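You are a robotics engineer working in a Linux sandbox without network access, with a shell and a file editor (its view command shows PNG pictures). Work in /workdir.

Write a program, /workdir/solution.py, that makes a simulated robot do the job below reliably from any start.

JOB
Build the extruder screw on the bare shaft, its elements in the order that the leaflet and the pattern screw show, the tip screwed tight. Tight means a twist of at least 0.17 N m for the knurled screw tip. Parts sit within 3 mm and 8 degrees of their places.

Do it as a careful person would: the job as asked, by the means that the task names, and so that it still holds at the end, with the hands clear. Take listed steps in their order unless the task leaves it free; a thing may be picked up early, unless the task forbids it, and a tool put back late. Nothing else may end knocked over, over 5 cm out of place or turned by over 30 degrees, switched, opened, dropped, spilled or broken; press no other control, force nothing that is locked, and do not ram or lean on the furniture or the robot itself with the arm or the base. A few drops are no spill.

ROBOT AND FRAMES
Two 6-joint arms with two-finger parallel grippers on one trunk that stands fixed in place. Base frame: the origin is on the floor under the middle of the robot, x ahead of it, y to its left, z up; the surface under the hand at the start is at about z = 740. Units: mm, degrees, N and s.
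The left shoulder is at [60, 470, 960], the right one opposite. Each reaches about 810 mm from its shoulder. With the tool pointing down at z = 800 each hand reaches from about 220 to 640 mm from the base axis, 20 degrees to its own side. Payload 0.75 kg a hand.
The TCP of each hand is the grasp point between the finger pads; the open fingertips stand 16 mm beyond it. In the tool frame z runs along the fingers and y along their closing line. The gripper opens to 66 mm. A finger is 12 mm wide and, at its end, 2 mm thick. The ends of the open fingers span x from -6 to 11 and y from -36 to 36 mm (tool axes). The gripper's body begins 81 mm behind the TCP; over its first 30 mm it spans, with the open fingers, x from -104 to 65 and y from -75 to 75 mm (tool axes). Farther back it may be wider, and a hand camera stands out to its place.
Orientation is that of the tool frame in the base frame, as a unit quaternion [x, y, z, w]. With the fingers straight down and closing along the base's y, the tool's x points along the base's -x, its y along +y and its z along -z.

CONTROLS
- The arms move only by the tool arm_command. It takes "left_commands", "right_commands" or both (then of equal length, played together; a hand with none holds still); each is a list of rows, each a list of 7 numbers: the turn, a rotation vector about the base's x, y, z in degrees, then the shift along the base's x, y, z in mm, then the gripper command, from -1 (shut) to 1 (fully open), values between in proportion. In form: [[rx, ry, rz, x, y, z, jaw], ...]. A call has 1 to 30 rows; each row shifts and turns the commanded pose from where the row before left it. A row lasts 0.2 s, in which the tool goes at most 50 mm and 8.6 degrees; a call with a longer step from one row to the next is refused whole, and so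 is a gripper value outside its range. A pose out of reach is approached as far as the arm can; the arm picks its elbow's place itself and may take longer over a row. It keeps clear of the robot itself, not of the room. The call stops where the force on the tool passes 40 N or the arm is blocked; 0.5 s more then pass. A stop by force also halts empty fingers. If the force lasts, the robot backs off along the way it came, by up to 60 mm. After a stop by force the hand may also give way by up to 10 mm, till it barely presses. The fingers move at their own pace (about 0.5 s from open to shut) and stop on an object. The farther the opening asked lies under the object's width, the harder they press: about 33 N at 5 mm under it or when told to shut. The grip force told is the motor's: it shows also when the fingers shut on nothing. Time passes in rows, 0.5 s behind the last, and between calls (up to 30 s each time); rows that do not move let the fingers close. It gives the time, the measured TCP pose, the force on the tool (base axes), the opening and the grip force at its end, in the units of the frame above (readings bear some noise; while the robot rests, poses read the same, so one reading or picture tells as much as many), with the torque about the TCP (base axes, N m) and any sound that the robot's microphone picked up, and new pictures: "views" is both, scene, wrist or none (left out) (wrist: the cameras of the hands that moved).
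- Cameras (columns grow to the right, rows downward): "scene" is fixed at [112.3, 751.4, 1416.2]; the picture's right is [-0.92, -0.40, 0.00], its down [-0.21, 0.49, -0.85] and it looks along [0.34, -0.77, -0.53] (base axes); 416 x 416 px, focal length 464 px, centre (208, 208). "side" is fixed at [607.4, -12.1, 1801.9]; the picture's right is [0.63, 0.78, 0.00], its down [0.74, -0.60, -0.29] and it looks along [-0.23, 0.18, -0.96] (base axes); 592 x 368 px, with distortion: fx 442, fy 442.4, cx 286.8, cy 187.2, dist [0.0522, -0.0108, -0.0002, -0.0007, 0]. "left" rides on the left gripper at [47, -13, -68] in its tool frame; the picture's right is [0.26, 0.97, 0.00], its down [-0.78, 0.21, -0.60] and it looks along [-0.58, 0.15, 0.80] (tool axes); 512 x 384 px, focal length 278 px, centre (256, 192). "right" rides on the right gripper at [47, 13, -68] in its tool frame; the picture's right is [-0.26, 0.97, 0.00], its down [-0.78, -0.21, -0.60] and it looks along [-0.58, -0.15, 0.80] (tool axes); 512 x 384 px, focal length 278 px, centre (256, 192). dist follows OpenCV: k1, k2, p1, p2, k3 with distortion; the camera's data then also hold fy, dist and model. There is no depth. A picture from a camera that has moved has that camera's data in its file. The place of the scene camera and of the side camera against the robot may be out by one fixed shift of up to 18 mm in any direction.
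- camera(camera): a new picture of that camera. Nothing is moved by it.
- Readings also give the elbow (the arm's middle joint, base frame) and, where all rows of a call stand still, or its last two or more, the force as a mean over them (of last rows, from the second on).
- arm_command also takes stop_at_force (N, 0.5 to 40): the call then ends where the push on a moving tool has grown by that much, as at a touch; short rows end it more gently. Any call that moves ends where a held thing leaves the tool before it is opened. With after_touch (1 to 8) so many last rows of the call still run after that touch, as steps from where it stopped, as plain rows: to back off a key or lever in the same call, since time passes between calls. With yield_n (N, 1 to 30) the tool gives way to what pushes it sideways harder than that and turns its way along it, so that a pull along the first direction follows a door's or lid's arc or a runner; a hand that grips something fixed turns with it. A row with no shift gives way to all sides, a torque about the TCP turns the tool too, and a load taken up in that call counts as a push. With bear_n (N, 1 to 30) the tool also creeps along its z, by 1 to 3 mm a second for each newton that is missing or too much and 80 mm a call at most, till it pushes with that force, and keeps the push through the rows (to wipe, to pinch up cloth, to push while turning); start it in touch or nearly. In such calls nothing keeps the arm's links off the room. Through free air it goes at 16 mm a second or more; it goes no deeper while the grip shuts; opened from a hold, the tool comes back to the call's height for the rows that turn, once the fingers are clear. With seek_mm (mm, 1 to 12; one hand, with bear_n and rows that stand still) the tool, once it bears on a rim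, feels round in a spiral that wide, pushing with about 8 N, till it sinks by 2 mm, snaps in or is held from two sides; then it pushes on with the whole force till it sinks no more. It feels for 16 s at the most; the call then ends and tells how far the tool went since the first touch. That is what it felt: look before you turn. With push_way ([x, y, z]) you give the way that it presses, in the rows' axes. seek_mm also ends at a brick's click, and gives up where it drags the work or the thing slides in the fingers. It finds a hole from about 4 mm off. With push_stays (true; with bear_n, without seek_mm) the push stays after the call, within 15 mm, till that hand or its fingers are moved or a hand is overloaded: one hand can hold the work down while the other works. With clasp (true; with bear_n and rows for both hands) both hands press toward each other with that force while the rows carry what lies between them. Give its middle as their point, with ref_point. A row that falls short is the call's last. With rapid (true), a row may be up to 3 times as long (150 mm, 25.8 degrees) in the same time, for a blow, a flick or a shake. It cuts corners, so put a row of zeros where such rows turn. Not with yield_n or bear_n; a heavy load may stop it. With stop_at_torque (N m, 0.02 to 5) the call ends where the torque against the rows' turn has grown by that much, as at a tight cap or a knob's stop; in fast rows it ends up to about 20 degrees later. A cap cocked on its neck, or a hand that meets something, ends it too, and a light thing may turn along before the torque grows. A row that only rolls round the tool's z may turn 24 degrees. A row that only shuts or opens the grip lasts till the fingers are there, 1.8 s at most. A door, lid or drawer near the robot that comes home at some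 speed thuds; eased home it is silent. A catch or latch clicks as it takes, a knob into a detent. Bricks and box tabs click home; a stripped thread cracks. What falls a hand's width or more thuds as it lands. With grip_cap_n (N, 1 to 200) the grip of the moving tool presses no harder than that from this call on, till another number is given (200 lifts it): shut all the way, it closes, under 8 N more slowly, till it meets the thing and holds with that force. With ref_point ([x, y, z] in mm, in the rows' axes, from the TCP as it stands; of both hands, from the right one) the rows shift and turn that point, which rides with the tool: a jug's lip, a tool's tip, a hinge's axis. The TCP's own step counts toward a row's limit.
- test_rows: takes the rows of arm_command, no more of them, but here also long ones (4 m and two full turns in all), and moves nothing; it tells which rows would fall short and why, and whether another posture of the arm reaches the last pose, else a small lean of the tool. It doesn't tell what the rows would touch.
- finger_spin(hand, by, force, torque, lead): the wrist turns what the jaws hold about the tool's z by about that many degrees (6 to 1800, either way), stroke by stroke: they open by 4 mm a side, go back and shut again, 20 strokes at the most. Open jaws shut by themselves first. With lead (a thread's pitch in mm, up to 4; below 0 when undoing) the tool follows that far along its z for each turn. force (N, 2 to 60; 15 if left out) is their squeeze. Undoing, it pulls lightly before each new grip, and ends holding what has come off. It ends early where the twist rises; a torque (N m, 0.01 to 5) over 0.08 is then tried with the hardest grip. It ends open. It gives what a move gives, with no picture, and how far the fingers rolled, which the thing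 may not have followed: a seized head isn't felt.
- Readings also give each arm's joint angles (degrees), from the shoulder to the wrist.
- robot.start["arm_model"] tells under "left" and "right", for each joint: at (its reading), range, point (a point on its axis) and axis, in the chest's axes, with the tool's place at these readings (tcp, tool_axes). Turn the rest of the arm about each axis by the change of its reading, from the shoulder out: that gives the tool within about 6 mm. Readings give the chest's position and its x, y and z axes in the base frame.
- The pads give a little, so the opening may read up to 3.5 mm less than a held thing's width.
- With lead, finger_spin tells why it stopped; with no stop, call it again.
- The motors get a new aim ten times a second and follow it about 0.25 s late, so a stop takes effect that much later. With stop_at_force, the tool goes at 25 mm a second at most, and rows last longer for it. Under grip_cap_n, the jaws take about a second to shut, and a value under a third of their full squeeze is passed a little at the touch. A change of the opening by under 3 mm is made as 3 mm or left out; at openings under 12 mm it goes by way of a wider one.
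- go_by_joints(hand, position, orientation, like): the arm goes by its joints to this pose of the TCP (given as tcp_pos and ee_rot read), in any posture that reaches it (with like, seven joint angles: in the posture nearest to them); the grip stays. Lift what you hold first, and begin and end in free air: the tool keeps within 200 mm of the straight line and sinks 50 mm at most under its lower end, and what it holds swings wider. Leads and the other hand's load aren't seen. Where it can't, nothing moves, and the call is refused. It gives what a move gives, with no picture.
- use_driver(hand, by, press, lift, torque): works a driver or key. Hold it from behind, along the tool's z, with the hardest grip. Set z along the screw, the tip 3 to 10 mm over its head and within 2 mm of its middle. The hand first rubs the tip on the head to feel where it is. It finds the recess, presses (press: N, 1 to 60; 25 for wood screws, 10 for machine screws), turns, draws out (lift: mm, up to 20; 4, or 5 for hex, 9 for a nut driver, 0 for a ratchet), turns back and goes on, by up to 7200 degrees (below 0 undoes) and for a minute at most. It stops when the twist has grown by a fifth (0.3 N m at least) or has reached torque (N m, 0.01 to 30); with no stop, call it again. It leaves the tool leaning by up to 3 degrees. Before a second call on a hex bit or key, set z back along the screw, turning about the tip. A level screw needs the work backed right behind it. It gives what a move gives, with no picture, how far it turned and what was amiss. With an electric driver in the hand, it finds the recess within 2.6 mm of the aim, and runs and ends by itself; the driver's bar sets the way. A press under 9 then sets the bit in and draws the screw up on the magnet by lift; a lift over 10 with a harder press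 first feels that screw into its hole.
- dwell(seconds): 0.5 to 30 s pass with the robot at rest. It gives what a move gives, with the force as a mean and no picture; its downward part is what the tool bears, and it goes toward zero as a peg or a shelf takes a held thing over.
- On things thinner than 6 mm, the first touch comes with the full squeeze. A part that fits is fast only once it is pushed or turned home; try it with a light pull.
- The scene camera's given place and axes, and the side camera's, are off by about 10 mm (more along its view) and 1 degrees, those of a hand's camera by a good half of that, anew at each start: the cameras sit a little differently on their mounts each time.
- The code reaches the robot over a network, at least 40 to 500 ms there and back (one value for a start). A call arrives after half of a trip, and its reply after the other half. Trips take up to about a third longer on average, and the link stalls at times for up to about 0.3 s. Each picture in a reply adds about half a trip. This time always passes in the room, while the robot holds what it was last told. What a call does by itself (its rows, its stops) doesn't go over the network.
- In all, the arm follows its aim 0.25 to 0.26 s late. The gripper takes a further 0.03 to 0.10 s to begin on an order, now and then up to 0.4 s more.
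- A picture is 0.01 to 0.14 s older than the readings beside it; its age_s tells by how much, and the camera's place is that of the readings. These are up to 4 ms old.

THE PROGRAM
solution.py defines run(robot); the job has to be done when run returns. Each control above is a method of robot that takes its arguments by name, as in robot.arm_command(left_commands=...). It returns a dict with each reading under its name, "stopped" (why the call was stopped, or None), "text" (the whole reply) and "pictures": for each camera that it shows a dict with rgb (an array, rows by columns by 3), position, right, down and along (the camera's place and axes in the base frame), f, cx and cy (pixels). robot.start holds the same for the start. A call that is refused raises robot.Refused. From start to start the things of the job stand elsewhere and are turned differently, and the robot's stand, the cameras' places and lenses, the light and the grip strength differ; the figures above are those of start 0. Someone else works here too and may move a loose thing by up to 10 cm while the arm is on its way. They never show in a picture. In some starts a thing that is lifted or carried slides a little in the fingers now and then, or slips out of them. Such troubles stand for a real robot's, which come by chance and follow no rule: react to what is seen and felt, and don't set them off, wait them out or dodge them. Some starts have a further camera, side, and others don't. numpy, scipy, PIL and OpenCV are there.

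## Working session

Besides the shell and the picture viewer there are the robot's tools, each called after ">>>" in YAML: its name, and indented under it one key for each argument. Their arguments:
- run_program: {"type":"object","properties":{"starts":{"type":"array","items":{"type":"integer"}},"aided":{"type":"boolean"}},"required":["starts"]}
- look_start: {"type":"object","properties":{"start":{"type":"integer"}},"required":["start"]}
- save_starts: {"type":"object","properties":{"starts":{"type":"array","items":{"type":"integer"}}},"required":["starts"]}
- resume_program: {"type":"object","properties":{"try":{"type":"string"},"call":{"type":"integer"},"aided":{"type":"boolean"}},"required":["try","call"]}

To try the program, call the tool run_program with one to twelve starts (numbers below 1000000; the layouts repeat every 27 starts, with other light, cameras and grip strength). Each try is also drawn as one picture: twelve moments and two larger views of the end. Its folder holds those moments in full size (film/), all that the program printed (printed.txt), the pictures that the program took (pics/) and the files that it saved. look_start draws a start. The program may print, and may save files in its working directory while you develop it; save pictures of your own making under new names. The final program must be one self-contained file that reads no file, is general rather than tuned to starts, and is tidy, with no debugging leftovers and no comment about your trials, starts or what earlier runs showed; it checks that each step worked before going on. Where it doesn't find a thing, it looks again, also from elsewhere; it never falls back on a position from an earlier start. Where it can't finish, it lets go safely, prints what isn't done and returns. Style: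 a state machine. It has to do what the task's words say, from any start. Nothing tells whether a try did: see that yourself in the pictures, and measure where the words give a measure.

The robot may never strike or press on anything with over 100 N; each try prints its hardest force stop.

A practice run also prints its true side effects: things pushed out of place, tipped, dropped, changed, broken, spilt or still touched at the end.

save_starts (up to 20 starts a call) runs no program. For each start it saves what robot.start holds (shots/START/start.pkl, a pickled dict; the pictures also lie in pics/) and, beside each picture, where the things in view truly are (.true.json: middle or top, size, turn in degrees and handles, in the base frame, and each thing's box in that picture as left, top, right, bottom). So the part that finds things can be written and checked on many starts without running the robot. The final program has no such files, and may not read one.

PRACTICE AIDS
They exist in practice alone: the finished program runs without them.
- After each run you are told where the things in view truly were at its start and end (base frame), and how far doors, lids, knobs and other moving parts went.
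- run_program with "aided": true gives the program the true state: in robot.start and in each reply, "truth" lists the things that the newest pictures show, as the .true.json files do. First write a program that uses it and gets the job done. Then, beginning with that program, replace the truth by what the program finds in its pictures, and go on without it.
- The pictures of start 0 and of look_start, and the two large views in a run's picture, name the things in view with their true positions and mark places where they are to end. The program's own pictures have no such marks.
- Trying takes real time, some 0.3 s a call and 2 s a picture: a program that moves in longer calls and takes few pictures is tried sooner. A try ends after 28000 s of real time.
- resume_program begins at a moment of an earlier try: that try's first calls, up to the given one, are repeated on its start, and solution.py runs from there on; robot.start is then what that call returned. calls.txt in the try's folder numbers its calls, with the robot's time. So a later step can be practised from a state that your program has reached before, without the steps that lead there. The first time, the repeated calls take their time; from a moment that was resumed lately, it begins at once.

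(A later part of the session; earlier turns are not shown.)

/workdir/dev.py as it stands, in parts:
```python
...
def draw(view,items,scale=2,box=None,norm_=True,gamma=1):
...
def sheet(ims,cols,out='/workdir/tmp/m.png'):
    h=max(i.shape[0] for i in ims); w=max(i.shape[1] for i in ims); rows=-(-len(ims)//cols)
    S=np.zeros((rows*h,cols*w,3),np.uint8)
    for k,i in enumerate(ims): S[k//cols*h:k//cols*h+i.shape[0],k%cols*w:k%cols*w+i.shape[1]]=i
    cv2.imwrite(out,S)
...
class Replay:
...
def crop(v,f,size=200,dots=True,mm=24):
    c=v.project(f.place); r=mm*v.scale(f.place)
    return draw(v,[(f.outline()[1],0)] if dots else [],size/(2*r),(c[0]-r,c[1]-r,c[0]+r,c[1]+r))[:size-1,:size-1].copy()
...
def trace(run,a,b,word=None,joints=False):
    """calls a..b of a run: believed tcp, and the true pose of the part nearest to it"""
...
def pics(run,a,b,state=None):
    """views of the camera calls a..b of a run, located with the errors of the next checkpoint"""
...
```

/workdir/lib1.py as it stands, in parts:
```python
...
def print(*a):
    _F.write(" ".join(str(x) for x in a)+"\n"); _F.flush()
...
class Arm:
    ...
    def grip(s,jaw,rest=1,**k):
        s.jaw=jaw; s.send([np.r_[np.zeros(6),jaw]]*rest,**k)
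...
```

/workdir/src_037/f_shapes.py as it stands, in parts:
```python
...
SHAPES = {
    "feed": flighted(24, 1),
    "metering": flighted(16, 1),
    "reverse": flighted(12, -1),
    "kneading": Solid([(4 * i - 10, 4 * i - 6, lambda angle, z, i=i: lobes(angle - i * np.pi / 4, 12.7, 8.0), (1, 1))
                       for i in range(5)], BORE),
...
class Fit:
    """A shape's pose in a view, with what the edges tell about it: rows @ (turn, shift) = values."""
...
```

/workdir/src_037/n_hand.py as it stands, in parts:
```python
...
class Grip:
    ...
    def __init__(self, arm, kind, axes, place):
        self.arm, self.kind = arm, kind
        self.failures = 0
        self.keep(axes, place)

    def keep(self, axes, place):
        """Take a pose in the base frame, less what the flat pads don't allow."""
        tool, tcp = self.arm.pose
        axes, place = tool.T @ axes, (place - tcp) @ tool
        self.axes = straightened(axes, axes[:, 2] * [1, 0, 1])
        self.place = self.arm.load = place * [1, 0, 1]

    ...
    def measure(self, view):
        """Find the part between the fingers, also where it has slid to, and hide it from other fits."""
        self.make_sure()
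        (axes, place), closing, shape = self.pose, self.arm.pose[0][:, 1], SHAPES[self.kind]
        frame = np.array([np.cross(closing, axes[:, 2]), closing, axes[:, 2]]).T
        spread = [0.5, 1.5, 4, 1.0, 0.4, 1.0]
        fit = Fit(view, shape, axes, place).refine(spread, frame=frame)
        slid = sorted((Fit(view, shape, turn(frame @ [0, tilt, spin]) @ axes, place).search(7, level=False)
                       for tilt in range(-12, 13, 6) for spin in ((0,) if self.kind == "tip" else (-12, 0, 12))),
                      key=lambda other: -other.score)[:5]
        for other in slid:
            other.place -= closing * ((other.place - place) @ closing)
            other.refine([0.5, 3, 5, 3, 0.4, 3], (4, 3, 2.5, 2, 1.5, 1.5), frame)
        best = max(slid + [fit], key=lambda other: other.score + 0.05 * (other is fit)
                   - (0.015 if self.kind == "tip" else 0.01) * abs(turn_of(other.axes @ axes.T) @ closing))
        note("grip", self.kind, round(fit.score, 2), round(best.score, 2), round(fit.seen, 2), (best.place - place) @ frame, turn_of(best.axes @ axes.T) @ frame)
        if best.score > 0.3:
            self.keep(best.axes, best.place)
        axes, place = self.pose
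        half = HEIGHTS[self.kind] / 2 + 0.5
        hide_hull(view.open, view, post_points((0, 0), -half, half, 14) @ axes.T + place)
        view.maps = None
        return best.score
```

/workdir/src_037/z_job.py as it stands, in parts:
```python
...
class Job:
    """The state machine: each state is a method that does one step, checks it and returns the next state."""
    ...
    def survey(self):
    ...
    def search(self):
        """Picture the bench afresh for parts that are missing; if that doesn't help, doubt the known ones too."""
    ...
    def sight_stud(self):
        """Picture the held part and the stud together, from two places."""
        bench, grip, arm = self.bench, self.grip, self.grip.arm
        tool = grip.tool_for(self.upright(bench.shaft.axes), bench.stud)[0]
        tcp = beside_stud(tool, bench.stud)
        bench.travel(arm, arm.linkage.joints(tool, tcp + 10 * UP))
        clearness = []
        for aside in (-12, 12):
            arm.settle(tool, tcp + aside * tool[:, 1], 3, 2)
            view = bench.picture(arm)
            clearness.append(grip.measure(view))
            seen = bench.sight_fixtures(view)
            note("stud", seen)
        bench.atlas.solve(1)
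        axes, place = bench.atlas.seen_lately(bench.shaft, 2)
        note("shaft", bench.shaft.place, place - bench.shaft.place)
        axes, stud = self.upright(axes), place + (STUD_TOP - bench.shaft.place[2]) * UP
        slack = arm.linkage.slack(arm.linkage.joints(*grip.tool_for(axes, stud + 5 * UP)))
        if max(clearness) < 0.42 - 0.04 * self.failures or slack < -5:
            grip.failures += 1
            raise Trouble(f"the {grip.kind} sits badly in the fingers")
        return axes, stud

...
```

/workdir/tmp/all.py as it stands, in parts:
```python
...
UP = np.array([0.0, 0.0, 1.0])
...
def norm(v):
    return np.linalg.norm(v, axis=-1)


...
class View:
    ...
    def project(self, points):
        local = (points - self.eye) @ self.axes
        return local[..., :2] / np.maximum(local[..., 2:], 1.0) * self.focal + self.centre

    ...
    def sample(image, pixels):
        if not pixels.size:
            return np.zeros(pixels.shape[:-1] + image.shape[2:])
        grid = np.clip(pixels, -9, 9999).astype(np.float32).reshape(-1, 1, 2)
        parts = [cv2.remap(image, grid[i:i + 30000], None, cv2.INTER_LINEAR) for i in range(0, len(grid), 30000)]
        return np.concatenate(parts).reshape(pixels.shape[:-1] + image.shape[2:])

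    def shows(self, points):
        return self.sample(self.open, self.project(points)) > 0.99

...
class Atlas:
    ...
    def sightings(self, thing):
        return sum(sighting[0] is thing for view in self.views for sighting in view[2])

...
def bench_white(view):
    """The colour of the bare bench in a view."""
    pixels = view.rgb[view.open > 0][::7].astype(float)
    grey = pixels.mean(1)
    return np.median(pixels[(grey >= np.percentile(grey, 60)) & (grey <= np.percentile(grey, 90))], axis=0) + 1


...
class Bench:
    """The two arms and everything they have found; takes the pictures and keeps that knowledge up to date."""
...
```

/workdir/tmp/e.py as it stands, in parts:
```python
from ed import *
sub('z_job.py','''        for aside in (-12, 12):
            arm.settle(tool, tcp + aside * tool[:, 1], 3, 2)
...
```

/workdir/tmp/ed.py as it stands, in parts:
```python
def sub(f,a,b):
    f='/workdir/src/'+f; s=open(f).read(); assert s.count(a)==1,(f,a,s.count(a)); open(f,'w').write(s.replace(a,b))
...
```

>>> run_program:
  starts: [3,5,6,9,11,12,13,16,17]
  aided: true

```text
start 3: the program ran to its end; ended at 1712 s after 974 calls; force stops 0; side effects: none; picture: runs/038_start3/film.png
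truly, at the start (base frame, mm): feed element middle [451.0, 380.0, 752.0], turned 131.0 degrees; feed element middle [415.0, -135.0, 752.0], turned -124.0 degrees; metering element middle [312.0, -4.0, 748.0], turned -63.0 degrees; kneading block middle [555.0, 121.0, 750.0], turned -153.0 degrees; kneading block middle [291.0, 132.0, 750.0], turned -179.0 degrees; reverse element middle [417.0, 150.0, 746.0], turned -179.0 degrees; feed element middle [293.0, -88.0, 752.0], turned 81.0 degrees; metering element middle [338.0, 201.0, 748.0], turned 60.0 degrees; toothed mixer middle [505.0, 79.0, 747.0], turned -99.0 degrees; metering element middle [392.0, -55.0, 748.0], turned -60.0 degrees; metering element middle [422.0, 303.0, 748.0], turned 25.0 degrees; knurled screw tip middle [402.0, -204.0, 752.0], turned 24.0 degrees
truly, at the end (base frame, mm): feed element middle [390.0, 50.0, 776.0], turned -90.0 degrees; feed element middle [390.0, 50.0, 892.0], turned -90.0 degrees; metering element middle [390.0, 50.0, 942.0], turned -90.0 degrees; kneading block middle [390.0, 50.0, 858.0], turned -90.0 degrees; kneading block middle [390.0, 50.0, 838.0], turned 90.0 degrees; reverse element middle [390.0, 50.0, 874.0], turned -90.0 degrees; feed element middle [390.0, 50.0, 800.0], turned 90.0 degrees; metering element middle [390.0, 50.0, 912.0], turned -90.0 degrees; toothed mixer middle [390.0, 50.0, 927.0], turned -90.0 degrees; metering element middle [390.0, 50.0, 958.0], turned -89.0 degrees; metering element middle [390.0, 50.0, 820.0], turned -90.0 degrees; knurled screw tip middle [390.0, 50.0, 980.0], turned 87.0 degrees
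thread: the metering sits badly in the fingers
The screw is built and its tip is tight.

start 5: the program ran to its end; ended at 1930 s after 888 calls; force stops 0; side effects: none; picture: runs/038_start5/film.png
truly, at the start (base frame, mm): feed element middle [386.0, 31.0, 752.0], turned 3.0 degrees; feed element middle [511.0, -57.0, 752.0], turned -14.0 degrees; metering element middle [458.0, 200.0, 748.0], turned 147.0 degrees; kneading block middle [341.0, 19.0, 750.0], turned 85.0 degrees; kneading block middle [442.0, -12.0, 750.0], turned -109.0 degrees; reverse element middle [335.0, 122.0, 746.0], turned -15.0 degrees; feed element middle [508.0, -3.0, 752.0], turned 178.0 degrees; metering element middle [397.0, 311.0, 748.0], turned -8.0 degrees; toothed mixer middle [262.0, 169.0, 747.0], turned -14.0 degrees; metering element middle [318.0, 299.0, 748.0], turned -22.0 degrees; metering element middle [422.0, 407.0, 748.0], turned 35.0 degrees; knurled screw tip middle [444.0, -89.0, 752.0], turned -53.0 degrees
truly, at the end (base frame, mm): feed element middle [440.0, 100.0, 776.0], turned -90.0 degrees; feed element middle [440.0, 100.0, 892.0], turned -89.0 degrees; metering element middle [440.0, 100.0, 958.0], turned -91.0 degrees; kneading block middle [440.0, 100.0, 838.0], turned 91.0 degrees; kneading block middle [440.0, 100.0, 858.0], turned -90.0 degrees; reverse element middle [440.0, 100.0, 874.0], turned -89.0 degrees; feed element middle [440.0, 100.0, 800.0], turned 90.0 degrees; metering element middle [440.0, 100.0, 820.0], turned 90.0 degrees; toothed mixer middle [440.0, 100.0, 927.0], turned 90.0 degrees; metering element middle [440.0, 100.0, 942.0], turned 89.0 degrees; metering element middle [440.0, 100.0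, 912.0], turned 88.0 degrees; knurled screw tip middle [440.0, 100.0, 980.0], turned 123.0 degrees
The screw is built and its tip is tight.

start 6: the program ran to its end; ended at 1772 s after 937 calls; force stops 0; side effects: none; picture: runs/038_start6/film.png
truly, at the start (base frame, mm): feed element middle [363.0, -131.0, 752.0], turned 120.0 degrees; feed element middle [516.0, -157.0, 752.0], turned 133.0 degrees; metering element middle [532.0, 174.0, 748.0], turned -23.0 degrees; kneading block middle [465.0, 198.0, 750.0], turned -104.0 degrees; kneading block middle [302.0, -170.0, 750.0], turned 48.0 degrees; reverse element middle [408.0, 176.0, 746.0], turned 5.0 degrees; feed element middle [539.0, -76.0, 752.0], turned 165.0 degrees; metering element middle [522.0, 279.0, 748.0], turned -8.0 degrees; toothed mixer middle [399.0, -35.0, 747.0], turned 49.0 degrees; metering element middle [323.0, 299.0, 748.0], turned 57.0 degrees; metering element middle [590.0, -37.0, 748.0], turned 23.0 degrees; knurled screw tip middle [354.0, -187.0, 752.0], turned 142.0 degrees
truly, at the end (base frame, mm): feed element middle [490.0, 0.0, 800.0], turned -91.0 degrees; feed element middle [490.0, 0.0, 776.0], turned 90.0 degrees; metering element middle [490.0, 0.0, 912.0], turned -90.0 degrees; kneading block middle [490.0, 0.0, 838.0], turned -91.0 degrees; kneading block middle [490.0, 0.0, 858.0], turned 90.0 degrees; reverse element middle [490.0, 0.0, 874.0], turned -90.0 degrees; feed element middle [490.0, 0.0, 892.0], turned 90.0 degrees; metering element middle [490.0, 0.0, 820.0], turned -91.0 degrees; toothed mixer middle [490.0, 0.0, 927.0], turned 90.0 degrees; metering element middle [490.0, 0.0, 942.0], turned 90.0 degrees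; metering element middle [490.0, 0.0, 958.0], turned -90.0 degrees; knurled screw tip middle [490.0, 0.0, 980.0], turned 126.0 degrees
pick: the metering is no longer where it was
The screw is built and its tip is tight.

start 9: the program ran to its end; ended at 1687 s after 902 calls; force stops 0; side effects: none; picture: runs/038_start9/film.png
truly, at the start (base frame, mm): feed element middle [442.0, 148.0, 752.0], turned -19.0 degrees; feed element middle [306.0, -76.0, 752.0], turned 175.0 degrees; metering element middle [397.0, -141.0, 748.0], turned 170.0 degrees; kneading block middle [342.0, 218.0, 750.0], turned -67.0 degrees; kneading block middle [292.0, -375.0, 750.0], turned 132.0 degrees; reverse element middle [528.0, -111.0, 746.0], turned -83.0 degrees; feed element middle [247.0, -94.0, 752.0], turned 85.0 degrees; metering element middle [331.0, 124.0, 748.0], turned -159.0 degrees; toothed mixer middle [398.0, -255.0, 747.0], turned 0.0 degrees; metering element middle [254.0, 55.0, 748.0], turned -97.0 degrees; metering element middle [338.0, 54.0, 748.0], turned 136.0 degrees; knurled screw tip middle [456.0, 60.0, 752.0], turned 103.0 degrees
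truly, at the end (base frame, mm): feed element middle [390.0, -50.0, 892.0], turned -93.0 degrees; feed element middle [390.0, -50.0, 800.0], turned -90.0 degrees; metering element middle [390.0, -50.0, 820.0], turned 90.0 degrees; kneading block middle [390.0, -50.0, 858.0], turned -91.0 degrees; kneading block middle [390.0, -50.0, 838.0], turned -91.0 degrees; reverse element middle [390.0, -50.0, 874.0], turned -91.0 degrees; feed element middle [390.0, -50.0, 776.0], turned -90.0 degrees; metering element middle [390.0, -50.0, 958.0], turned -91.0 degrees; toothed mixer middle [390.0, -50.0, 927.0], turned -92.0 degrees; metering element middle [390.0, -50.0, 942.0], turned -90.0 degrees; metering element middle [390.0, -50.0, 912.0], turned 87.0 degrees; knurled screw tip middle [390.0, -50.0, 980.0], turned 26.0 degrees
The screw is built and its tip is tight.

start 11: the program ran to its end; ended at 1651 s after 924 calls; force stops 0; side effects: none; picture: runs/038_start11/film.png
truly, at the start (base frame, mm): feed element middle [439.0, 187.0, 752.0], turned 67.0 degrees; feed element middle [336.0, -102.0, 752.0], turned -11.0 degrees; metering element middle [238.0, -87.0, 748.0], turned -137.0 degrees; kneading block middle [419.0, 275.0, 750.0], turned 124.0 degrees; kneading block middle [246.0, -244.0, 750.0], turned 117.0 degrees; reverse element middle [462.0, 42.0, 746.0], turned -166.0 degrees; feed element middle [331.0, -246.0, 752.0], turned 143.0 degrees; metering element middle [196.0, 29.0, 748.0], turned -130.0 degrees; toothed mixer middle [399.0, -172.0, 747.0], turned 111.0 degrees; metering element middle [342.0, 149.0, 748.0], turned 30.0 degrees; metering element middle [487.0, -81.0, 748.0], turned -145.0 degrees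; knurled screw tip middle [546.0, 131.0, 752.0], turned -91.0 degrees
truly, at the end (base frame, mm): feed element middle [390.0, 0.0, 776.0], turned 90.0 degrees; feed element middle [390.0, 0.0, 892.0], turned -90.0 degrees; metering element middle [390.0, 0.0, 820.0], turned 90.0 degrees; kneading block middle [390.0, 0.0, 858.0], turned -90.0 degrees; kneading block middle [390.0, 0.0, 838.0], turned 90.0 degrees; reverse element middle [390.0, 0.0, 874.0], turned -90.0 degrees; feed element middle [390.0, 0.0, 800.0], turned 90.0 degrees; metering element middle [390.0, 0.0, 958.0], turned 90.0 degrees; toothed mixer middle [390.0, 0.0, 927.0], turned 89.0 degrees; metering element middle [390.0, 0.0, 912.0], turned 89.0 degrees; metering element middle [390.0, 0.0, 942.0], turned -90.0 degrees; knurled screw tip middle [390.0, 0.0, 980.0], turned -83.0 degrees
The screw is built and its tip is tight.

start 12: the program ran to its end; ended at 2079 s after 960 calls; force stops 0; side effects: none; picture: runs/038_start12/film.png
truly, at the start (base frame, mm): feed element middle [344.0, -209.0, 752.0], turned 1.0 degrees; feed element middle [456.0, 69.0, 752.0], turned 17.0 degrees; metering element middle [378.0, 120.0, 748.0], turned -6.0 degrees; kneading block middle [307.0, -129.0, 750.0], turned 171.0 degrees; kneading block middle [264.0, 114.0, 750.0], turned -155.0 degrees; reverse element middle [417.0, 252.0, 746.0], turned 36.0 degrees; feed element middle [414.0, -60.0, 752.0], turned -73.0 degrees; metering element middle [335.0, 169.0, 748.0], turned 17.0 degrees; toothed mixer middle [345.0, 72.0, 747.0], turned 104.0 degrees; metering element middle [268.0, 176.0, 748.0], turned -37.0 degrees; metering element middle [275.0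, 39.0, 748.0], turned -93.0 degrees; knurled screw tip middle [225.0, -43.0, 752.0], turned -158.0 degrees
truly, at the end (base frame, mm): feed element middle [340.0, 0.0, 800.0], turned -90.0 degrees; feed element middle [340.0, 0.0, 776.0], turned 90.0 degrees; metering element middle [340.0, 0.0, 942.0], turned -91.0 degrees; kneading block middle [340.0, 0.0, 858.0], turned -90.0 degrees; kneading block middle [340.0, 0.0, 838.0], turned -90.0 degrees; reverse element middle [340.0, 0.0, 874.0], turned -89.0 degrees; feed element middle [340.0, 0.0, 892.0], turned -90.0 degrees; metering element middle [340.0, 0.0, 820.0], turned 90.0 degrees; toothed mixer middle [340.0, 0.0, 927.0], turned 90.0 degrees; metering element middle [340.0, 0.0, 912.0], turned 90.0 degrees; metering element middle [340.0, 0.0, 958.0], turned -91.0 degrees; knurled screw tip middle [340.0, 0.0, 980.0], turned 61.0 degrees
The screw is built and its tip is tight.

start 13: the program ran to its end; ended at 1766 s after 985 calls; force stops 0; side effects: none; picture: runs/038_start13/film.png
truly, at the start (base frame, mm): feed element middle [548.0, -66.0, 752.0], turned -4.0 degrees; feed element middle [258.0, -75.0, 752.0], turned -70.0 degrees; metering element middle [311.0, -116.0, 748.0], turned -177.0 degrees; kneading block middle [379.0, 355.0, 750.0], turned -155.0 degrees; kneading block middle [350.0, 154.0, 750.0], turned -13.0 degrees; reverse element middle [618.0, 196.0, 746.0], turned -52.0 degrees; feed element middle [459.0, -203.0, 752.0], turned 85.0 degrees; metering element middle [427.0, 209.0, 748.0], turned 159.0 degrees; toothed mixer middle [468.0, -49.0, 747.0], turned -142.0 degrees; metering element middle [290.0, 280.0, 748.0], turned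 10.0 degrees; metering element middle [304.0, -21.0, 748.0], turned 64.0 degrees; knurled screw tip middle [561.0, 166.0, 752.0], turned -98.0 degrees
truly, at the end (base frame, mm): feed element middle [440.0, 100.0, 892.0], turned -90.0 degrees; feed element middle [440.0, 100.0, 776.0], turned -90.0 degrees; metering element middle [440.0, 100.0, 958.0], turned -90.0 degrees; kneading block middle [440.0, 100.0, 838.0], turned -87.0 degrees; kneading block middle [440.0, 100.0, 858.0], turned -87.0 degrees; reverse element middle [440.0, 100.0, 874.0], turned -91.0 degrees; feed element middle [440.0, 100.0, 800.0], turned 92.0 degrees; metering element middle [440.0, 100.0, 820.0], turned -88.0 degrees; toothed mixer middle [440.0, 100.0, 927.0], turned -90.0 degrees; metering element middle [440.0, 100.0, 912.0], turned -90.0 degrees; metering element middle [440.0, 100.0, 942.0], turned 90.0 degrees; knurled screw tip middle [440.0, 100.0, 980.0], turned -32.0 degrees
pick: the mixer is no longer where it was
The screw is built and its tip is tight.

start 16: the program ran to its end; ended at 1816 s after 908 calls; force stops 0; side effects: none; picture: runs/038_start16/film.png
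truly, at the start (base frame, mm): feed element middle [293.0, 232.0, 752.0], turned -30.0 degrees; feed element middle [259.0, -237.0, 752.0], turned 52.0 degrees; metering element middle [261.0, -55.0, 748.0], turned -13.0 degrees; kneading block middle [482.0, 121.0, 750.0], turned -150.0 degrees; kneading block middle [303.0, 46.0, 750.0], turned -41.0 degrees; reverse element middle [353.0, 77.0, 746.0], turned 87.0 degrees; feed element middle [397.0, -104.0, 752.0], turned -138.0 degrees; metering element middle [435.0, 254.0, 748.0], turned 161.0 degrees; toothed mixer middle [497.0, 66.0, 747.0], turned -15.0 degrees; metering element middle [273.0, 286.0, 748.0], turned 98.0 degrees; metering element middle [517.0, 201.0, 748.0], turned -148.0 degrees; knurled screw tip middle [311.0, -192.0, 752.0], turned 39.0 degrees
truly, at the end (base frame, mm): feed element middle [390.0, 0.0, 776.0], turned -90.0 degrees; feed element middle [390.0, 0.0, 892.0], turned -89.0 degrees; kneading block middle [390.0, 0.0, 858.0], turned 91.0 degrees; kneading block middle [390.0, 0.0, 838.0], turned -90.0 degrees; reverse element middle [390.0, 0.0, 874.0], turned 91.0 degrees; feed element middle [390.0, 0.0, 800.0], turned -90.0 degrees; metering element middle [390.0, 0.0, 912.0], turned 91.0 degrees; toothed mixer middle [390.0, 0.0, 927.0], turned -89.0 degrees; metering element middle [390.0, 0.0, 958.0], turned 90.0 degrees; metering element middle [390.0, 0.0, 942.0], turned -91.0 degrees; knurled screw tip middle [390.0, 0.0, 980.0], turned 44.0 degrees
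The screw is built and its tip is tight.

start 17: the program ran to its end; ended at 1780 s after 953 calls; force stops 0; side effects: none; picture: runs/038_start17/film.png
truly, at the start (base frame, mm): feed element middle [432.0, 204.0, 752.0], turned -99.0 degrees; feed element middle [383.0, -166.0, 752.0], turned 56.0 degrees; metering element middle [224.0, 36.0, 748.0], turned 99.0 degrees; kneading block middle [449.0, 7.0, 750.0], turned -144.0 degrees; kneading block middle [436.0, -266.0, 750.0], turned 109.0 degrees; reverse element middle [235.0, -47.0, 746.0], turned 11.0 degrees; feed element middle [320.0, -57.0, 752.0], turned 55.0 degrees; metering element middle [498.0, 245.0, 748.0], turned -143.0 degrees; toothed mixer middle [444.0, 79.0, 747.0], turned 13.0 degrees; metering element middle [472.0, -218.0, 748.0], turned -101.0 degrees; metering element middle [285.0, 2.0, 748.0], turned -80.0 degrees; knurled screw tip middle [297.0, -262.0, 752.0], turned -18.0 degrees
truly, at the end (base frame, mm): feed element middle [390.0, -50.0, 892.0], turned -89.0 degrees; feed element middle [390.0, -50.0, 776.0], turned 90.0 degrees; metering element middle [390.0, -50.0, 942.0], turned 90.0 degrees; kneading block middle [390.0, -50.0, 858.0], turned -89.0 degrees; kneading block middle [390.0, -50.0, 838.0], turned -90.0 degrees; reverse element middle [390.0, -50.0, 874.0], turned -91.0 degrees; feed element middle [390.0, -50.0, 800.0], turned 90.0 degrees; metering element middle [390.0, -50.0, 958.0], turned 90.0 degrees; toothed mixer middle [390.0, -50.0, 927.0], turned 90.0 degrees; metering element middle [390.0, -50.0, 820.0], turned -89.0 degrees; metering element middle [390.0, -50.0, 912.0], turned 90.0 degrees; knurled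 screw tip middle [390.0, -50.0, 980.0], turned 112.0 degrees
survey: the bare shaft and the pattern screw can't be made out
survey: the bare shaft and the pattern screw can't be made out
The screw is built and its tip is tight.
```

```bash
cd /workdir; grep -B12 -A14 "sits badly" runs/038_start3/out.txt | cut -c1-200; head -12 runs/038_start17/out.txt | cut -c1-200; for s in 6 13; do grep -B4 -A12 "TROUBLE" runs/038_start$s/out.txt | cut -c1-160; done
```

```text
move right metering [389.57 -54.49 748.  ] [ 0.54 -0.2  -0.82] False 3.0 None
STATE pick 494 72
sight metering 0.66 1.0 [ 0.78 -1.16  0.63] [ 0.13  0.   -2.12]
sight metering 0.68 1.0 [ 0.42 -0.62  0.14] [-0.03 -0.18  0.22]
at grasp [ 1.23 -1.55 -0.63] [ 0.29 -0.28  0.08] [5.9, 4.6, -6.6]
lifted 22.7
STATE thread 510 72
grip metering 0.08 0.18 0.83 [0.8  0.42 4.48] [ 0.02 -1.    0.32]
stud True
grip metering 0.1 0.18 0.82 [0.99 0.28 3.68] [ 0.05  0.43 -0.33]
stud True
shaft [388.31  50.43 750.  ] [-0.08 -0.18  0.3 ]
TROUBLE the metering sits badly in the fingers
STATE recover 517 73
STATE set_down 519 73
grip metering 0.15 0.15 0.83 [ 0.08 -0.01 -0.05] [-0.02  0.41  1.04]
STATE gather 527 73
inspect [389.72 -54.66 750.  ] metering 0 0.64 0.27 [395.1  -52.18 748.45]
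STATE plan 530 75
move right metering [395.6  -52.14 748.  ] [ 0.56 -0.1  -0.82] False 2.7 None
STATE pick 530 75
sight metering 0.65 1.0 [-0.51 -0.02  0.25] [ 0.13 -0.08  0.32]
sight metering 0.67 1.0 [-0.57  0.16  0.  ] [-0.05 -0.09  0.59]
at grasp [ 1.11 -1.77  1.72] [-0.29  0.04  0.09] [6.3, 4.9, -5.9]
lifted 22.7
STATE thread 545 75
grip metering 0.74 0.74 0.84 [0.63 0.29 0.17] [-0.29  0.31  6.9 ]
STATE survey 0 1
TROUBLE the bare shaft and the pattern screw can't be made out
STATE recover 86 20
STATE survey 89 20
TROUBLE the bare shaft and the pattern screw can't be made out
STATE recover 98 36
STATE survey 101 36
station [393.17 -55.33 750.  ] -0.8428776475025453 [ 571.91 -198.77  750.  ] [554.45 147.51 740.  ] 3.124931440066443
STATE gather 112 66
inspect [326. -58. 750.] feed 0 0.46 0.11 [323.39 -58.39 752.93]
inspect [242. -48. 750.] reverse 0 0.64 0.4 [232.85 -52.12 745.34]
inspect [290.   0. 750.] metering 0 0.49 0.14 [288.93   0.29 748.37]
STATE plan 190 63
move left metering [312.2  301.59 748.  ] [-0.5  -0.29 -0.82] False 3.3 None
STATE pick 190 64
sight metering 0.01 1.0 [-2.11  5.42 -0.09] [-0.   -0.    0.57]
TROUBLE the metering is no longer where it was
STATE recover 196 64
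STATE gather 199 64
inspect [312.2  301.59 748.  ] tip 90 0.28 0.06 [345.8  257.94 752.38]
inspect [345.8  257.94 752.38] metering 0 0.4 0.11 [356.97 251.88 748.24]
STATE plan 205 69
move left metering [512.68 282.88 748.  ] [-0.5  -0.29 -0.82] False 2.8 None
STATE pick 205 69
sight metering 0.61 1.0 [ 0.61 -1.54  0.87] [-0.03 -0.04  0.8 ]
sight metering 0.7 1.0 [ 0.37 -0.39  0.64] [-0.14 -0.3  -0.28]
at grasp [-0.97  0.27 -0.55] [ 0.09 -0.45  0.44] [5.3, -3.2, -2.3]
lifted 23.8
STATE thread 221 69
STATE plan 457 76
move left mixer [466.6  -47.01 747.  ] [-0.   -0.42 -0.91] False 2.8 None
STATE pick 457 76
sight mixer 0.04 1.0 [0.12 1.79 0.03] [-0.01  0.    0.34]
TROUBLE the mixer is no longer where it was
STATE recover 462 76
STATE gather 465 76
inspect [466.6  -47.01 747.  ] tip 90 0.05 0.0 [464.23 -41.4  752.29]
STATE search 468 79
STATE gather 471 79
inspect [416. -10. 750.] mixer 0 0.46 0.16 [416.71 -17.79 746.56]
bore [0.45 0.32 0.42 0.42]
bore [0.89 0.57 0.68 0.71]
STATE plan 481 82
move left mixer [416.75 -17.74 747.  ] [-0.04 -0.25 -0.97] False 2.0 None
STATE pick 481 82
sight mixer 0.52 1.0 [-0.42  0.22  0.21] [ 0.09 -0.07  0.16]
```

```bash
cd /workdir && cat src/h_station.py src/g_atlas.py src/e_fingers.py
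```

```text
# ---------------------------------------------------------------- finding the fixtures and the leaflet

def bench_white(view):
    """The colour of the bare bench in a view."""
    pixels = view.rgb[view.open > 0][::7].astype(float)
    grey = pixels.mean(1)
    return np.median(pixels[(grey >= np.percentile(grey, 60)) & (grey <= np.percentile(grey, 90))], axis=0) + 1


def blue_patches(view):
    """Pixels of each blue patch that is about as large as a fixture's plate."""
    colour = cv2.GaussianBlur(view.rgb.astype(np.float32), (0, 0), 1.0) / bench_white(view)
    red, blue = colour[..., 0], colour[..., 2]
    mask = ((blue - red) > 0.2 * blue + 0.045) & (view.open > 0)
    count, regions = cv2.connectedComponents(cv2.dilate(mask.astype(np.uint8), np.ones((5, 5), np.uint8)))
    patches = []
    for region in range(1, count):
        pixels = np.argwhere((regions == region) & mask)[:, ::-1]
        if len(pixels) > 120:
            flat = view.on_level(pixels, TABLE + 8)[:, :2].astype(np.float32)
            centre, sides, _ = cv2.minAreaRect(flat)
            if 45 < min(sides) and 65 < max(sides) < 170 and norm(centre - view.eye[:2]) < 800:
                patches.append(np.r_[centre, TABLE + 10])
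    return patches


def fit_plate(view, centre):
    fits = sorted((Fit(view, PLATE, rz(yaw), centre).search(18) for yaw in range(-180, 180, 6)), key=lambda f: -f.score)
    return max((fit.refine([2.5, 2.5, 5, 8, 8, 10]) for fit in fits[:6]), key=lambda f: f.score)


def fit_leaflet(view, centre, yaw):
    """Take a blue patch for the leaflet's view from above, and fit the sheet round it."""
    panel = SHEET_PANEL.mean(0)
    middle = view.on_level(view.project(centre), TABLE + panel[2])
    fits = sorted((Fit(view, SHEET, rz(yaw + more), middle - rz(yaw + more) @ panel).search(25)
                   for more in np.arange(-21, 21.1, 1.5)), key=lambda f: -f.score)
    return max((fit.refine([0.7, 0.7, 3, 8, 8, 3]) for fit in fits[:3]), key=lambda f: f.score)


def hide_hull(image, view, points):
    """Clear what a convex body covers in a view."""
    ahead = (points - view.eye) @ view.axes[:, 2] > 15
    if ahead.sum() > 2:
        pixels = np.clip(view.project(points[ahead]), -4000, 4000).astype(np.int32)
        cv2.fillConvexPoly(image, cv2.convexHull(pixels), 0)


def post_points(xy, bottom, top, radius):
    rim = apply(rz(np.arange(0, 360, 30)), [radius, 0, 0])
    return np.concatenate([rim + [xy[0], xy[1], z] for z in np.linspace(bottom, top, 8)])


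# ---------------------------------------------------------------- calibration on what is seen

class Thing:
    """Something that rests on the bench; calibration may shift it and turn it about the vertical."""

    def __init__(self, kind, axes, place):
        self.kind, self.axes, self.place = kind, axes, np.array(place, float)


class Atlas:
    """Fits the arms' joint errors, the cameras' mounts and the things' places to all sightings at once."""

    ERROR_SPREAD = np.array([1.2, 0.6, 0.6, 4, 2, 4, 6, 4, 2, 0.2, 0.2, 0.1, 0.5, 0.5, 0.4])
    SHAKE = np.array([0.05, 0.05, 0.05, 0.1, 0.1, 0.1, 0, 0, 0, 0.05, 0.05, 0.05, 0.3, 0.3, 0.3])

    def __init__(self, arms):
        self.arms = arms
        self.views = []

    def add(self, view, thing, fit, rise=0.0):
        """Keep the fit of a shape, which stands so much above the thing's place, in the camera's own axes."""
        back = view.axes.T
        place = back @ (fit.place - view.eye)
        rows = fit.rows @ np.kron(np.eye(2), view.axes)
        along, far = unit(place), norm(place)
        doubt = np.kron(np.diag([0.7 ** 2, (0.25 * far / view.focal) ** 2]), np.eye(3))
        doubt[3:, 3:] += np.outer(along, along) * (0.012 * far) ** 2
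        whiten = np.linalg.inv(np.linalg.cholesky(np.eye(6) + rows @ doubt @ rows.T))
        if not self.views or self.views[-1][1] is not view.read:
            self.views.append((view.arm, view.read, []))
        self.views[-1][2].append((thing, rise, back @ fit.axes, place, whiten @ rows, whiten @ fit.values))

    def sightings(self, thing):
        return sum(sighting[0] is thing for view in self.views for sighting in view[2])

    def equations(self, arm, read, sightings):
        """Per sighting: its rows for the thing's pose, for the arm's joints and mount, and what it misses by."""
        q = arm.true_of(read)
        tool = arm.linkage.pose(q)[0]
        axes, eye = arm.camera(q)
        spins, pivots = arm.linkage.axes(q)
        spins = np.vstack([spins, np.zeros((3, 3)), tool.T, np.zeros((3, 3))])
        pivots = np.vstack([pivots, [eye] * 9])
        slides = np.vstack([np.zeros((6, 3)), np.eye(3), np.zeros((3, 3)), tool.T])
        found = []
        for thing, rise, seen_axes, seen_place, rows, values in sightings:
            place = thing.place + rise * UP
            miss = values - rows @ np.r_[turn_of(axes.T @ thing.axes @ seen_axes.T), (place - eye) @ axes - seen_place]
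            rows = rows @ np.kron(np.eye(2), axes.T)
            motion = np.c_[spins, np.cross(spins, place - pivots) * RAD + slides].T
            found.append((rows, -rows @ motion, miss))
        return [np.array(part) for part in zip(*found)]

    def seen_lately(self, thing, count):
        """The thing's pose as the last views put it; that cancels what errors the arm has left just there."""
        information, pull = np.diag(np.array([1.0, 1.0, 1.0, 0.8]) ** -2), np.zeros(4)
        for arm, read, sightings in self.views[-count:]:
            sightings = [s for s in sightings if s[0] is thing]
            if sightings:
                rows, effects, misses = self.equations(arm, read, sightings)
                rows, shakes = rows.reshape(-1, 6)[:, 2:], np.vstack(effects) * self.SHAKE / 2
                weighted = np.linalg.solve(np.eye(len(rows)) + shakes @ shakes.T, rows).T
                information += weighted @ rows
                pull += weighted @ misses.ravel()
        change = np.linalg.solve(information, pull)
        return rz(change[0]) @ thing.axes, thing.place + change[1:]

    def solve(self, rounds=2, tolerance=3.0):
        things = list({id(s[0]): s[0] for view in self.views for s in view[2]}.values())
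        columns = {arm: slice(15 * i, 15 * i + 15) for i, arm in enumerate(self.arms)}
        columns.update({thing: slice(30 + 3 * i, 33 + 3 * i) for i, thing in enumerate(things)})
        size = 30 + 3 * len(things)
        stiffness = np.r_[np.tile(self.ERROR_SPREAD, 2), [20.0, 100, 100] * len(things)] ** -2
        for _ in range(rounds):
            information = np.diag(stiffness)
            pull = -stiffness * np.r_[self.arms[0].errors, self.arms[1].errors, np.zeros(3 * len(things))]
            for arm, read, sightings in self.views:
                rows, effects, misses = self.equations(arm, read, sightings)
                blocks = np.zeros((len(rows), 6, size))
                blocks[..., columns[arm]] = effects
                for block, own, sighting in zip(blocks, rows, sightings):
                    block[:, columns[sighting[0]]] = own[:, 2:5]
                shakes = effects * self.SHAKE
                alone = np.linalg.solve(np.eye(6) + shakes @ transposed(shakes), misses[..., None])[..., 0]
                misfit = np.sqrt((alone * misses).sum(1))
                trust = np.repeat((1 + (misfit / tolerance) ** 2) ** -0.5, 6)[:, None]
                blocks, shakes = blocks.reshape(-1, size) * trust, np.vstack(shakes) * trust
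                weighted = np.linalg.solve(np.eye(len(shakes)) + shakes @ shakes.T, blocks).T
                information += weighted @ blocks
                pull += weighted @ (misses.ravel() * trust[:, 0])
            step = np.linalg.solve(information, pull)
            for arm in self.arms:
                arm.correct(step[columns[arm]])
            for thing in things:
                yaw, x, y = step[columns[thing]]
                thing.axes, thing.place = rz(yaw) @ thing.axes, thing.place + [x, y, 0]


# ---------------------------------------------------------------- the fingers in the picture

# Corners of a finger's outline as the hand camera sees it: tool frame, with y counted from the pad.
FINGER_EDGES = np.array([[(8.22, 2.03, 15.6), (16.2, 19.03, -23.49)],
                         [(6.02, 0.06, 16.08), (-0.38, -0.04, 15.85)],
                         [(-2.09, 0.1, 14.41), (-17.52, 4.4, -28.46)]])
FINGER_OUTLINE = np.array([(-24.5, 6.3, -47.8), (-1.6, -0.1, 15.9), (7.9, 0, 16.3), (8.0, 1.6, 16.4),
                           (18.5, 23.8, -34.4), (23, 90, -34.4)])


def finger_edges(gap):
    return np.concatenate([(FINGER_EDGES + [0, gap / 2, 0]) * [1, side, 1] for side in (1, -1)])


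def find_mount(views):
    """Where the camera sits in the tool frame, from the fingers' outline against changing backgrounds."""
    view = View(dict(views[0].picture, rgb=np.percentile([v.rgb for v in views], 85, axis=0).astype(np.uint8)))
    grey = cv2.GaussianBlur(view.rgb.mean(2).astype(np.float32), (0, 0), 0.6)
    limit = (np.percentile(grey, 15) + np.percentile(grey, 70)) / 2
    _, regions = cv2.connectedComponents((grey > limit).astype(np.uint8))
    outside = (regions == np.bincount(regions[regions > 0]).argmax()).astype(np.uint8)
    distance = cv2.distanceTransform(outside, cv2.DIST_L2, 5) - cv2.distanceTransform(1 - outside, cv2.DIST_L2, 5)
    distance = cv2.GaussianBlur(distance, (0, 0), 1.0)
    view.slope_x, view.slope_y = (cv2.Scharr(grey, -1, *way)[..., None] / 32 / limit for way in ((1, 0), (0, 1)))
    edges = finger_edges(np.mean([v.gap for v in views]))
    axes, eye = nominal_mount(views[0].arm.side)
    change, spread = np.zeros(6), np.array([0.6] * 3 + [6.0] * 3)
    for step in range(16):
        view.axes, view.eye = turn(change[:3]) @ axes, eye + change[3:]
        points, normals = view.line_outline(edges[:, 0], edges[:, 1], 0.8)
        pixels = view.project(points)
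        if step < 10:
            ahead, behind = view.sample(distance, pixels + normals), view.sample(distance, pixels - normals)
            offset, weight = -(ahead + behind) / 2 * np.sign(ahead - behind), view.sample(view.open, pixels)
            weight = weight / (1 + (offset * step / 30) ** 2)
        else:
            offset, weight = view.match(pixels, normals, 2)
            weight = weight / (1 + (offset / 0.6) ** 2)
        motion = -view.motion(points, normals, view.eye)
        change += np.linalg.solve(motion.T * weight @ motion + np.diag(spread ** -2.0),
                                  motion.T @ (weight * offset) - change / spread ** 2)
    return (view.axes, view.eye), (weight > 0.4).mean()


def hide_fingers(view):
    """Mark what the fingers cover in a view."""
    axes, eye = view.arm.mount
    cover = np.zeros((view.height, view.width), np.uint8)
    for side in (1, -1):
        local = ((FINGER_OUTLINE + [0, view.gap / 2, 0]) * [1, side, 1] - eye) @ axes
        pixels = local[:, :2] / local[:, 2:] * view.focal + view.centre
        pixels = np.vstack([pixels, [(pixels[-1, 0], 3000), (pixels[0, 0], 3000)]])
        cv2.fillPoly(cover, [np.rint(pixels).astype(np.int32)], 1)
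    cover = cv2.dilate(cover, np.ones((5, 5), np.uint8))
    view.open[2:-2, 2:-2] = 1 - cover[2:-2, 2:-2]
    view.maps = None
```

```bash
cd /workdir && cat > tmp/k.py <<'E'
from dev import *
trace('038_start3',506,528)
job,V=pics('038_start3',510,517,state=510); g=job.grip; ims=[]
for v in V:
    g.arm.read=v.read; f=Fit(v,SHAPES[g.kind],*g.pose); ims+=[crop(v,f,300,False,30),crop(v,f,300,True,30)]
sheet(ims,4)
E
./py tmp/k.py | cut -c1-200
```

```text
507 1 r [392.01 -60.59 759.68] az -259.8 lean 34.7 roll -0.0 44.2 [ 4.1  2.5 -6.4] ('mete', [392.0, -55.0, 748.0], -60.0, 0) 
508 1 r [392.01 -60.69 759.78] az -259.7 lean 34.7 roll -0.1 44.2 [ 5.9  4.6 -6.6] ('mete', [392.0, -55.0, 748.0], -60.0, 0) 
509 1 r [391.58 -60.85 759.59] az -259.6 lean 34.4 roll -0.0 22.7 [ 3.4  2.8 -0.4] ('mete', [392.0, -55.0, 748.0], -60.0, 0) 
510 8 r [393.49 -75.67 812.65] az -259.6 lean 35.0 roll -0.1 22.7 [ 6.4  7.3 -5.9] ('mete', [394.0, -70.0, 789.0], -60.0, 3) 
511 24 r [ 391.18   55.57 1020.94] az 70.2 lean 34.0 roll -0.0 22.7 [ -8.6 -12.   -4.3] ('mete', [394.0, 61.0, 997.0], -90.0, 4) 
512 3 r [ 402.34   53.77 1008.88] az 70.3 lean 34.3 roll -0.2 22.7 [-3.7 -6.1 -0.6] ('mete', [406.0, 59.0, 985.0], -90.0, 3) 
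513 1 r [ 402.34   53.78 1008.78] az 70.3 lean 34.2 roll -0.1 22.7 [-5.2 -4.8  0.1] ('mete', [406.0, 59.0, 985.0], -90.0, 3) 
514 camera
515 3 r [ 377.77   63.35 1011.81] az 70.6 lean 34.5 roll -0.3 22.7 [ 9.6 15.4  2. ] ('mete', [381.0, 69.0, 988.0], -90.0, 1) 
516 1 r [ 377.77   63.25 1011.91] az 70.6 lean 34.5 roll -0.3 22.7 [ 9.4 14.7  2.6] ('mete', [381.0, 69.0, 988.0], -90.0, 1) 
517 camera
518 4 r [ 377.18   62.46 1023.51] az 70.8 lean 34.3 roll -0.3 22.7 [-5.6 -6.7 -5.5] ('mete', [381.0, 68.0, 1000.0], -90.0, 1) 
519 go_by_joints
520 21 r [395.89 -73.58 811.97] az -259.5 lean 35.0 roll -0.4 22.7 [1.2 1.  2.4] ('mete', [396.0, -68.0, 788.0], -61.0, 1) 
521 1 r [395.79 -73.66 811.77] az -259.4 lean 35.0 roll -0.3 22.7 [1.6 0.7 2.5] ('mete', [396.0, -68.0, 788.0], -61.0, 1) 
522 camera
523 6 r [392.43 -61.79 771.32] az -259.8 lean 35.3 roll -0.6 22.7 [-5.9 -5.3  7.2] ('mete', [393.0, -56.0, 748.0], -61.0, 0) 
524 1 r [392.83 -61.5  771.22] az -259.9 lean 35.3 roll -0.6 22.7 [-5.6 -6.1  9.3] ('mete', [393.0, -55.0, 748.0], -61.0, 0) 
525 7 r [396.27 -57.32 768.12] az -259.8 lean 35.9 roll -0.6 22.7 [-5.8 -6.6 15.7] ('mete', [397.0, -52.0, 748.0], -61.0, 0) 
526 1 r [393.53 -60.48 758.28] az -259.5 lean 35.1 roll 0.2 43.5 [-3.1 -3.3  4. ] ('mete', [397.0, -52.0, 748.0], -62.0, 0) 
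527 7 r [397.   -77.76 806.73] az -259.5 lean 35.0 roll 0.4 43.5 [ 6.8  7.  -4.7] ('mete', [397.0, -52.0, 748.0], -62.0, 0) 
528 10 r [396.22 -80.95 816.6 ] az -240.2 lean 19.6 roll 0.2 43.5 [-8.2 -7.4  1.5] ('mete', [397.0, -52.0, 748.0], -62.0, 0) 
```

View /workdir/tmp/m.png

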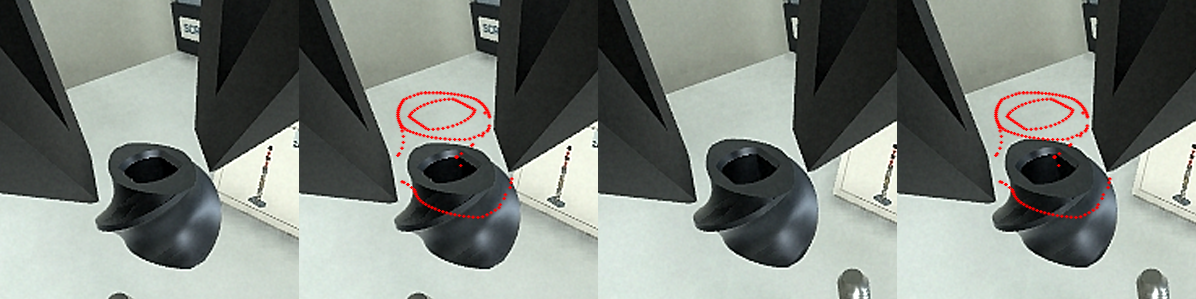

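```bash
cd /workdir/tmp && python - <<'E'
from ed import *
sub('n_hand.py','.search(7, level=False)','.search(14, level=False)')
sub('n_hand.py','''        self.keep(axes, place)

''','''        self.keep(axes, place)
        self.first_place = self.place

''')
sub('z_job.py','''        if max(clearness) < 0.42 - 0.04 * self.failures or slack < -5:''','''        if max(clearness) < 0.42 - 0.04 * self.failures or norm(grip.place - grip.first_place) > 7 or slack < -5:''')
E
cd ..; cat > tmp/k.py <<'E'
from dev import *
import all as A
R=Replay('038_start17'); job=Job(R); B=job.bench
old=Bench.tell_plates_apart
def tell(s):
    r=old(s); print('tell',r,[p.place for p in s.plates],[s.atlas.sightings(p) for p in s.plates],len(s.surveys)); 
    for plate in s.plates:
        points = plate.place + np.arange(40, 220, 3.0)[:, None] * UP; sh=[]
        for view in s.surveys:
            colour = view.sample(view.rgb, view.project(points[view.shows(points)])) / bench_white(view)
            sh.append((int((colour[:, 0] > 1.6 * colour[:, 2] + 0.04).sum()),len(colour)))
        print(sh)
    return r
Bench.tell_plates_apart=tell
try: job.survey()
except Trouble as e: print(e)
print([a.errors for a in B.arms])
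ims=[]
for v in B.surveys:
    it=[(v.project(p.place + np.arange(40, 220, 6.0)[:, None] * UP),i) for i,p in enumerate(B.plates)]
    ims.append(draw(v,it,0.6,norm_=False))
sheet(ims,4)
E
./py tmp/k.py | cut -c1-300
```

```text
tell False [array([395.31, -56.77, 750.  ]), array([651.52,  12.39, 750.  ])] [14, 1] 23
[(0, 60), (0, 60), (0, 6), (0, 60), (0, 18), (0, 0), (0, 0), (0, 25), (0, 60), (0, 53), (0, 60), (0, 60), (0, 60), (0, 60), (0, 52), (0, 60), (0, 53), (0, 50), (0, 60), (0, 60), (0, 60), (0, 56), (0, 60)]
[(0, 60), (0, 37), (0, 60), (0, 0), (0, 60), (0, 48), (0, 60), (0, 0), (0, 0), (0, 0), (0, 0), (0, 60), (0, 22), (0, 60), (0, 0), (0, 0), (0, 16), (0, 44), (0, 0), (0, 0), (0, 0), (0, 60), (0, 29)]
the bare shaft and the pattern screw can't be made out
[array([ 0.38, -0.49, -0.2 , -3.13, -2.09,  0.73, -0.76,  3.09, -0.1 ,  0.12,  0.13,  0.  ,  0.11, -0.13, -0.01]), array([-0.88, -0.39,  0.14, -0.09,  0.98, -0.41,  0.76, -3.09,  0.03, -0.05,  0.06, -0.  ,  0.05,  0.06, -0.04])]
```

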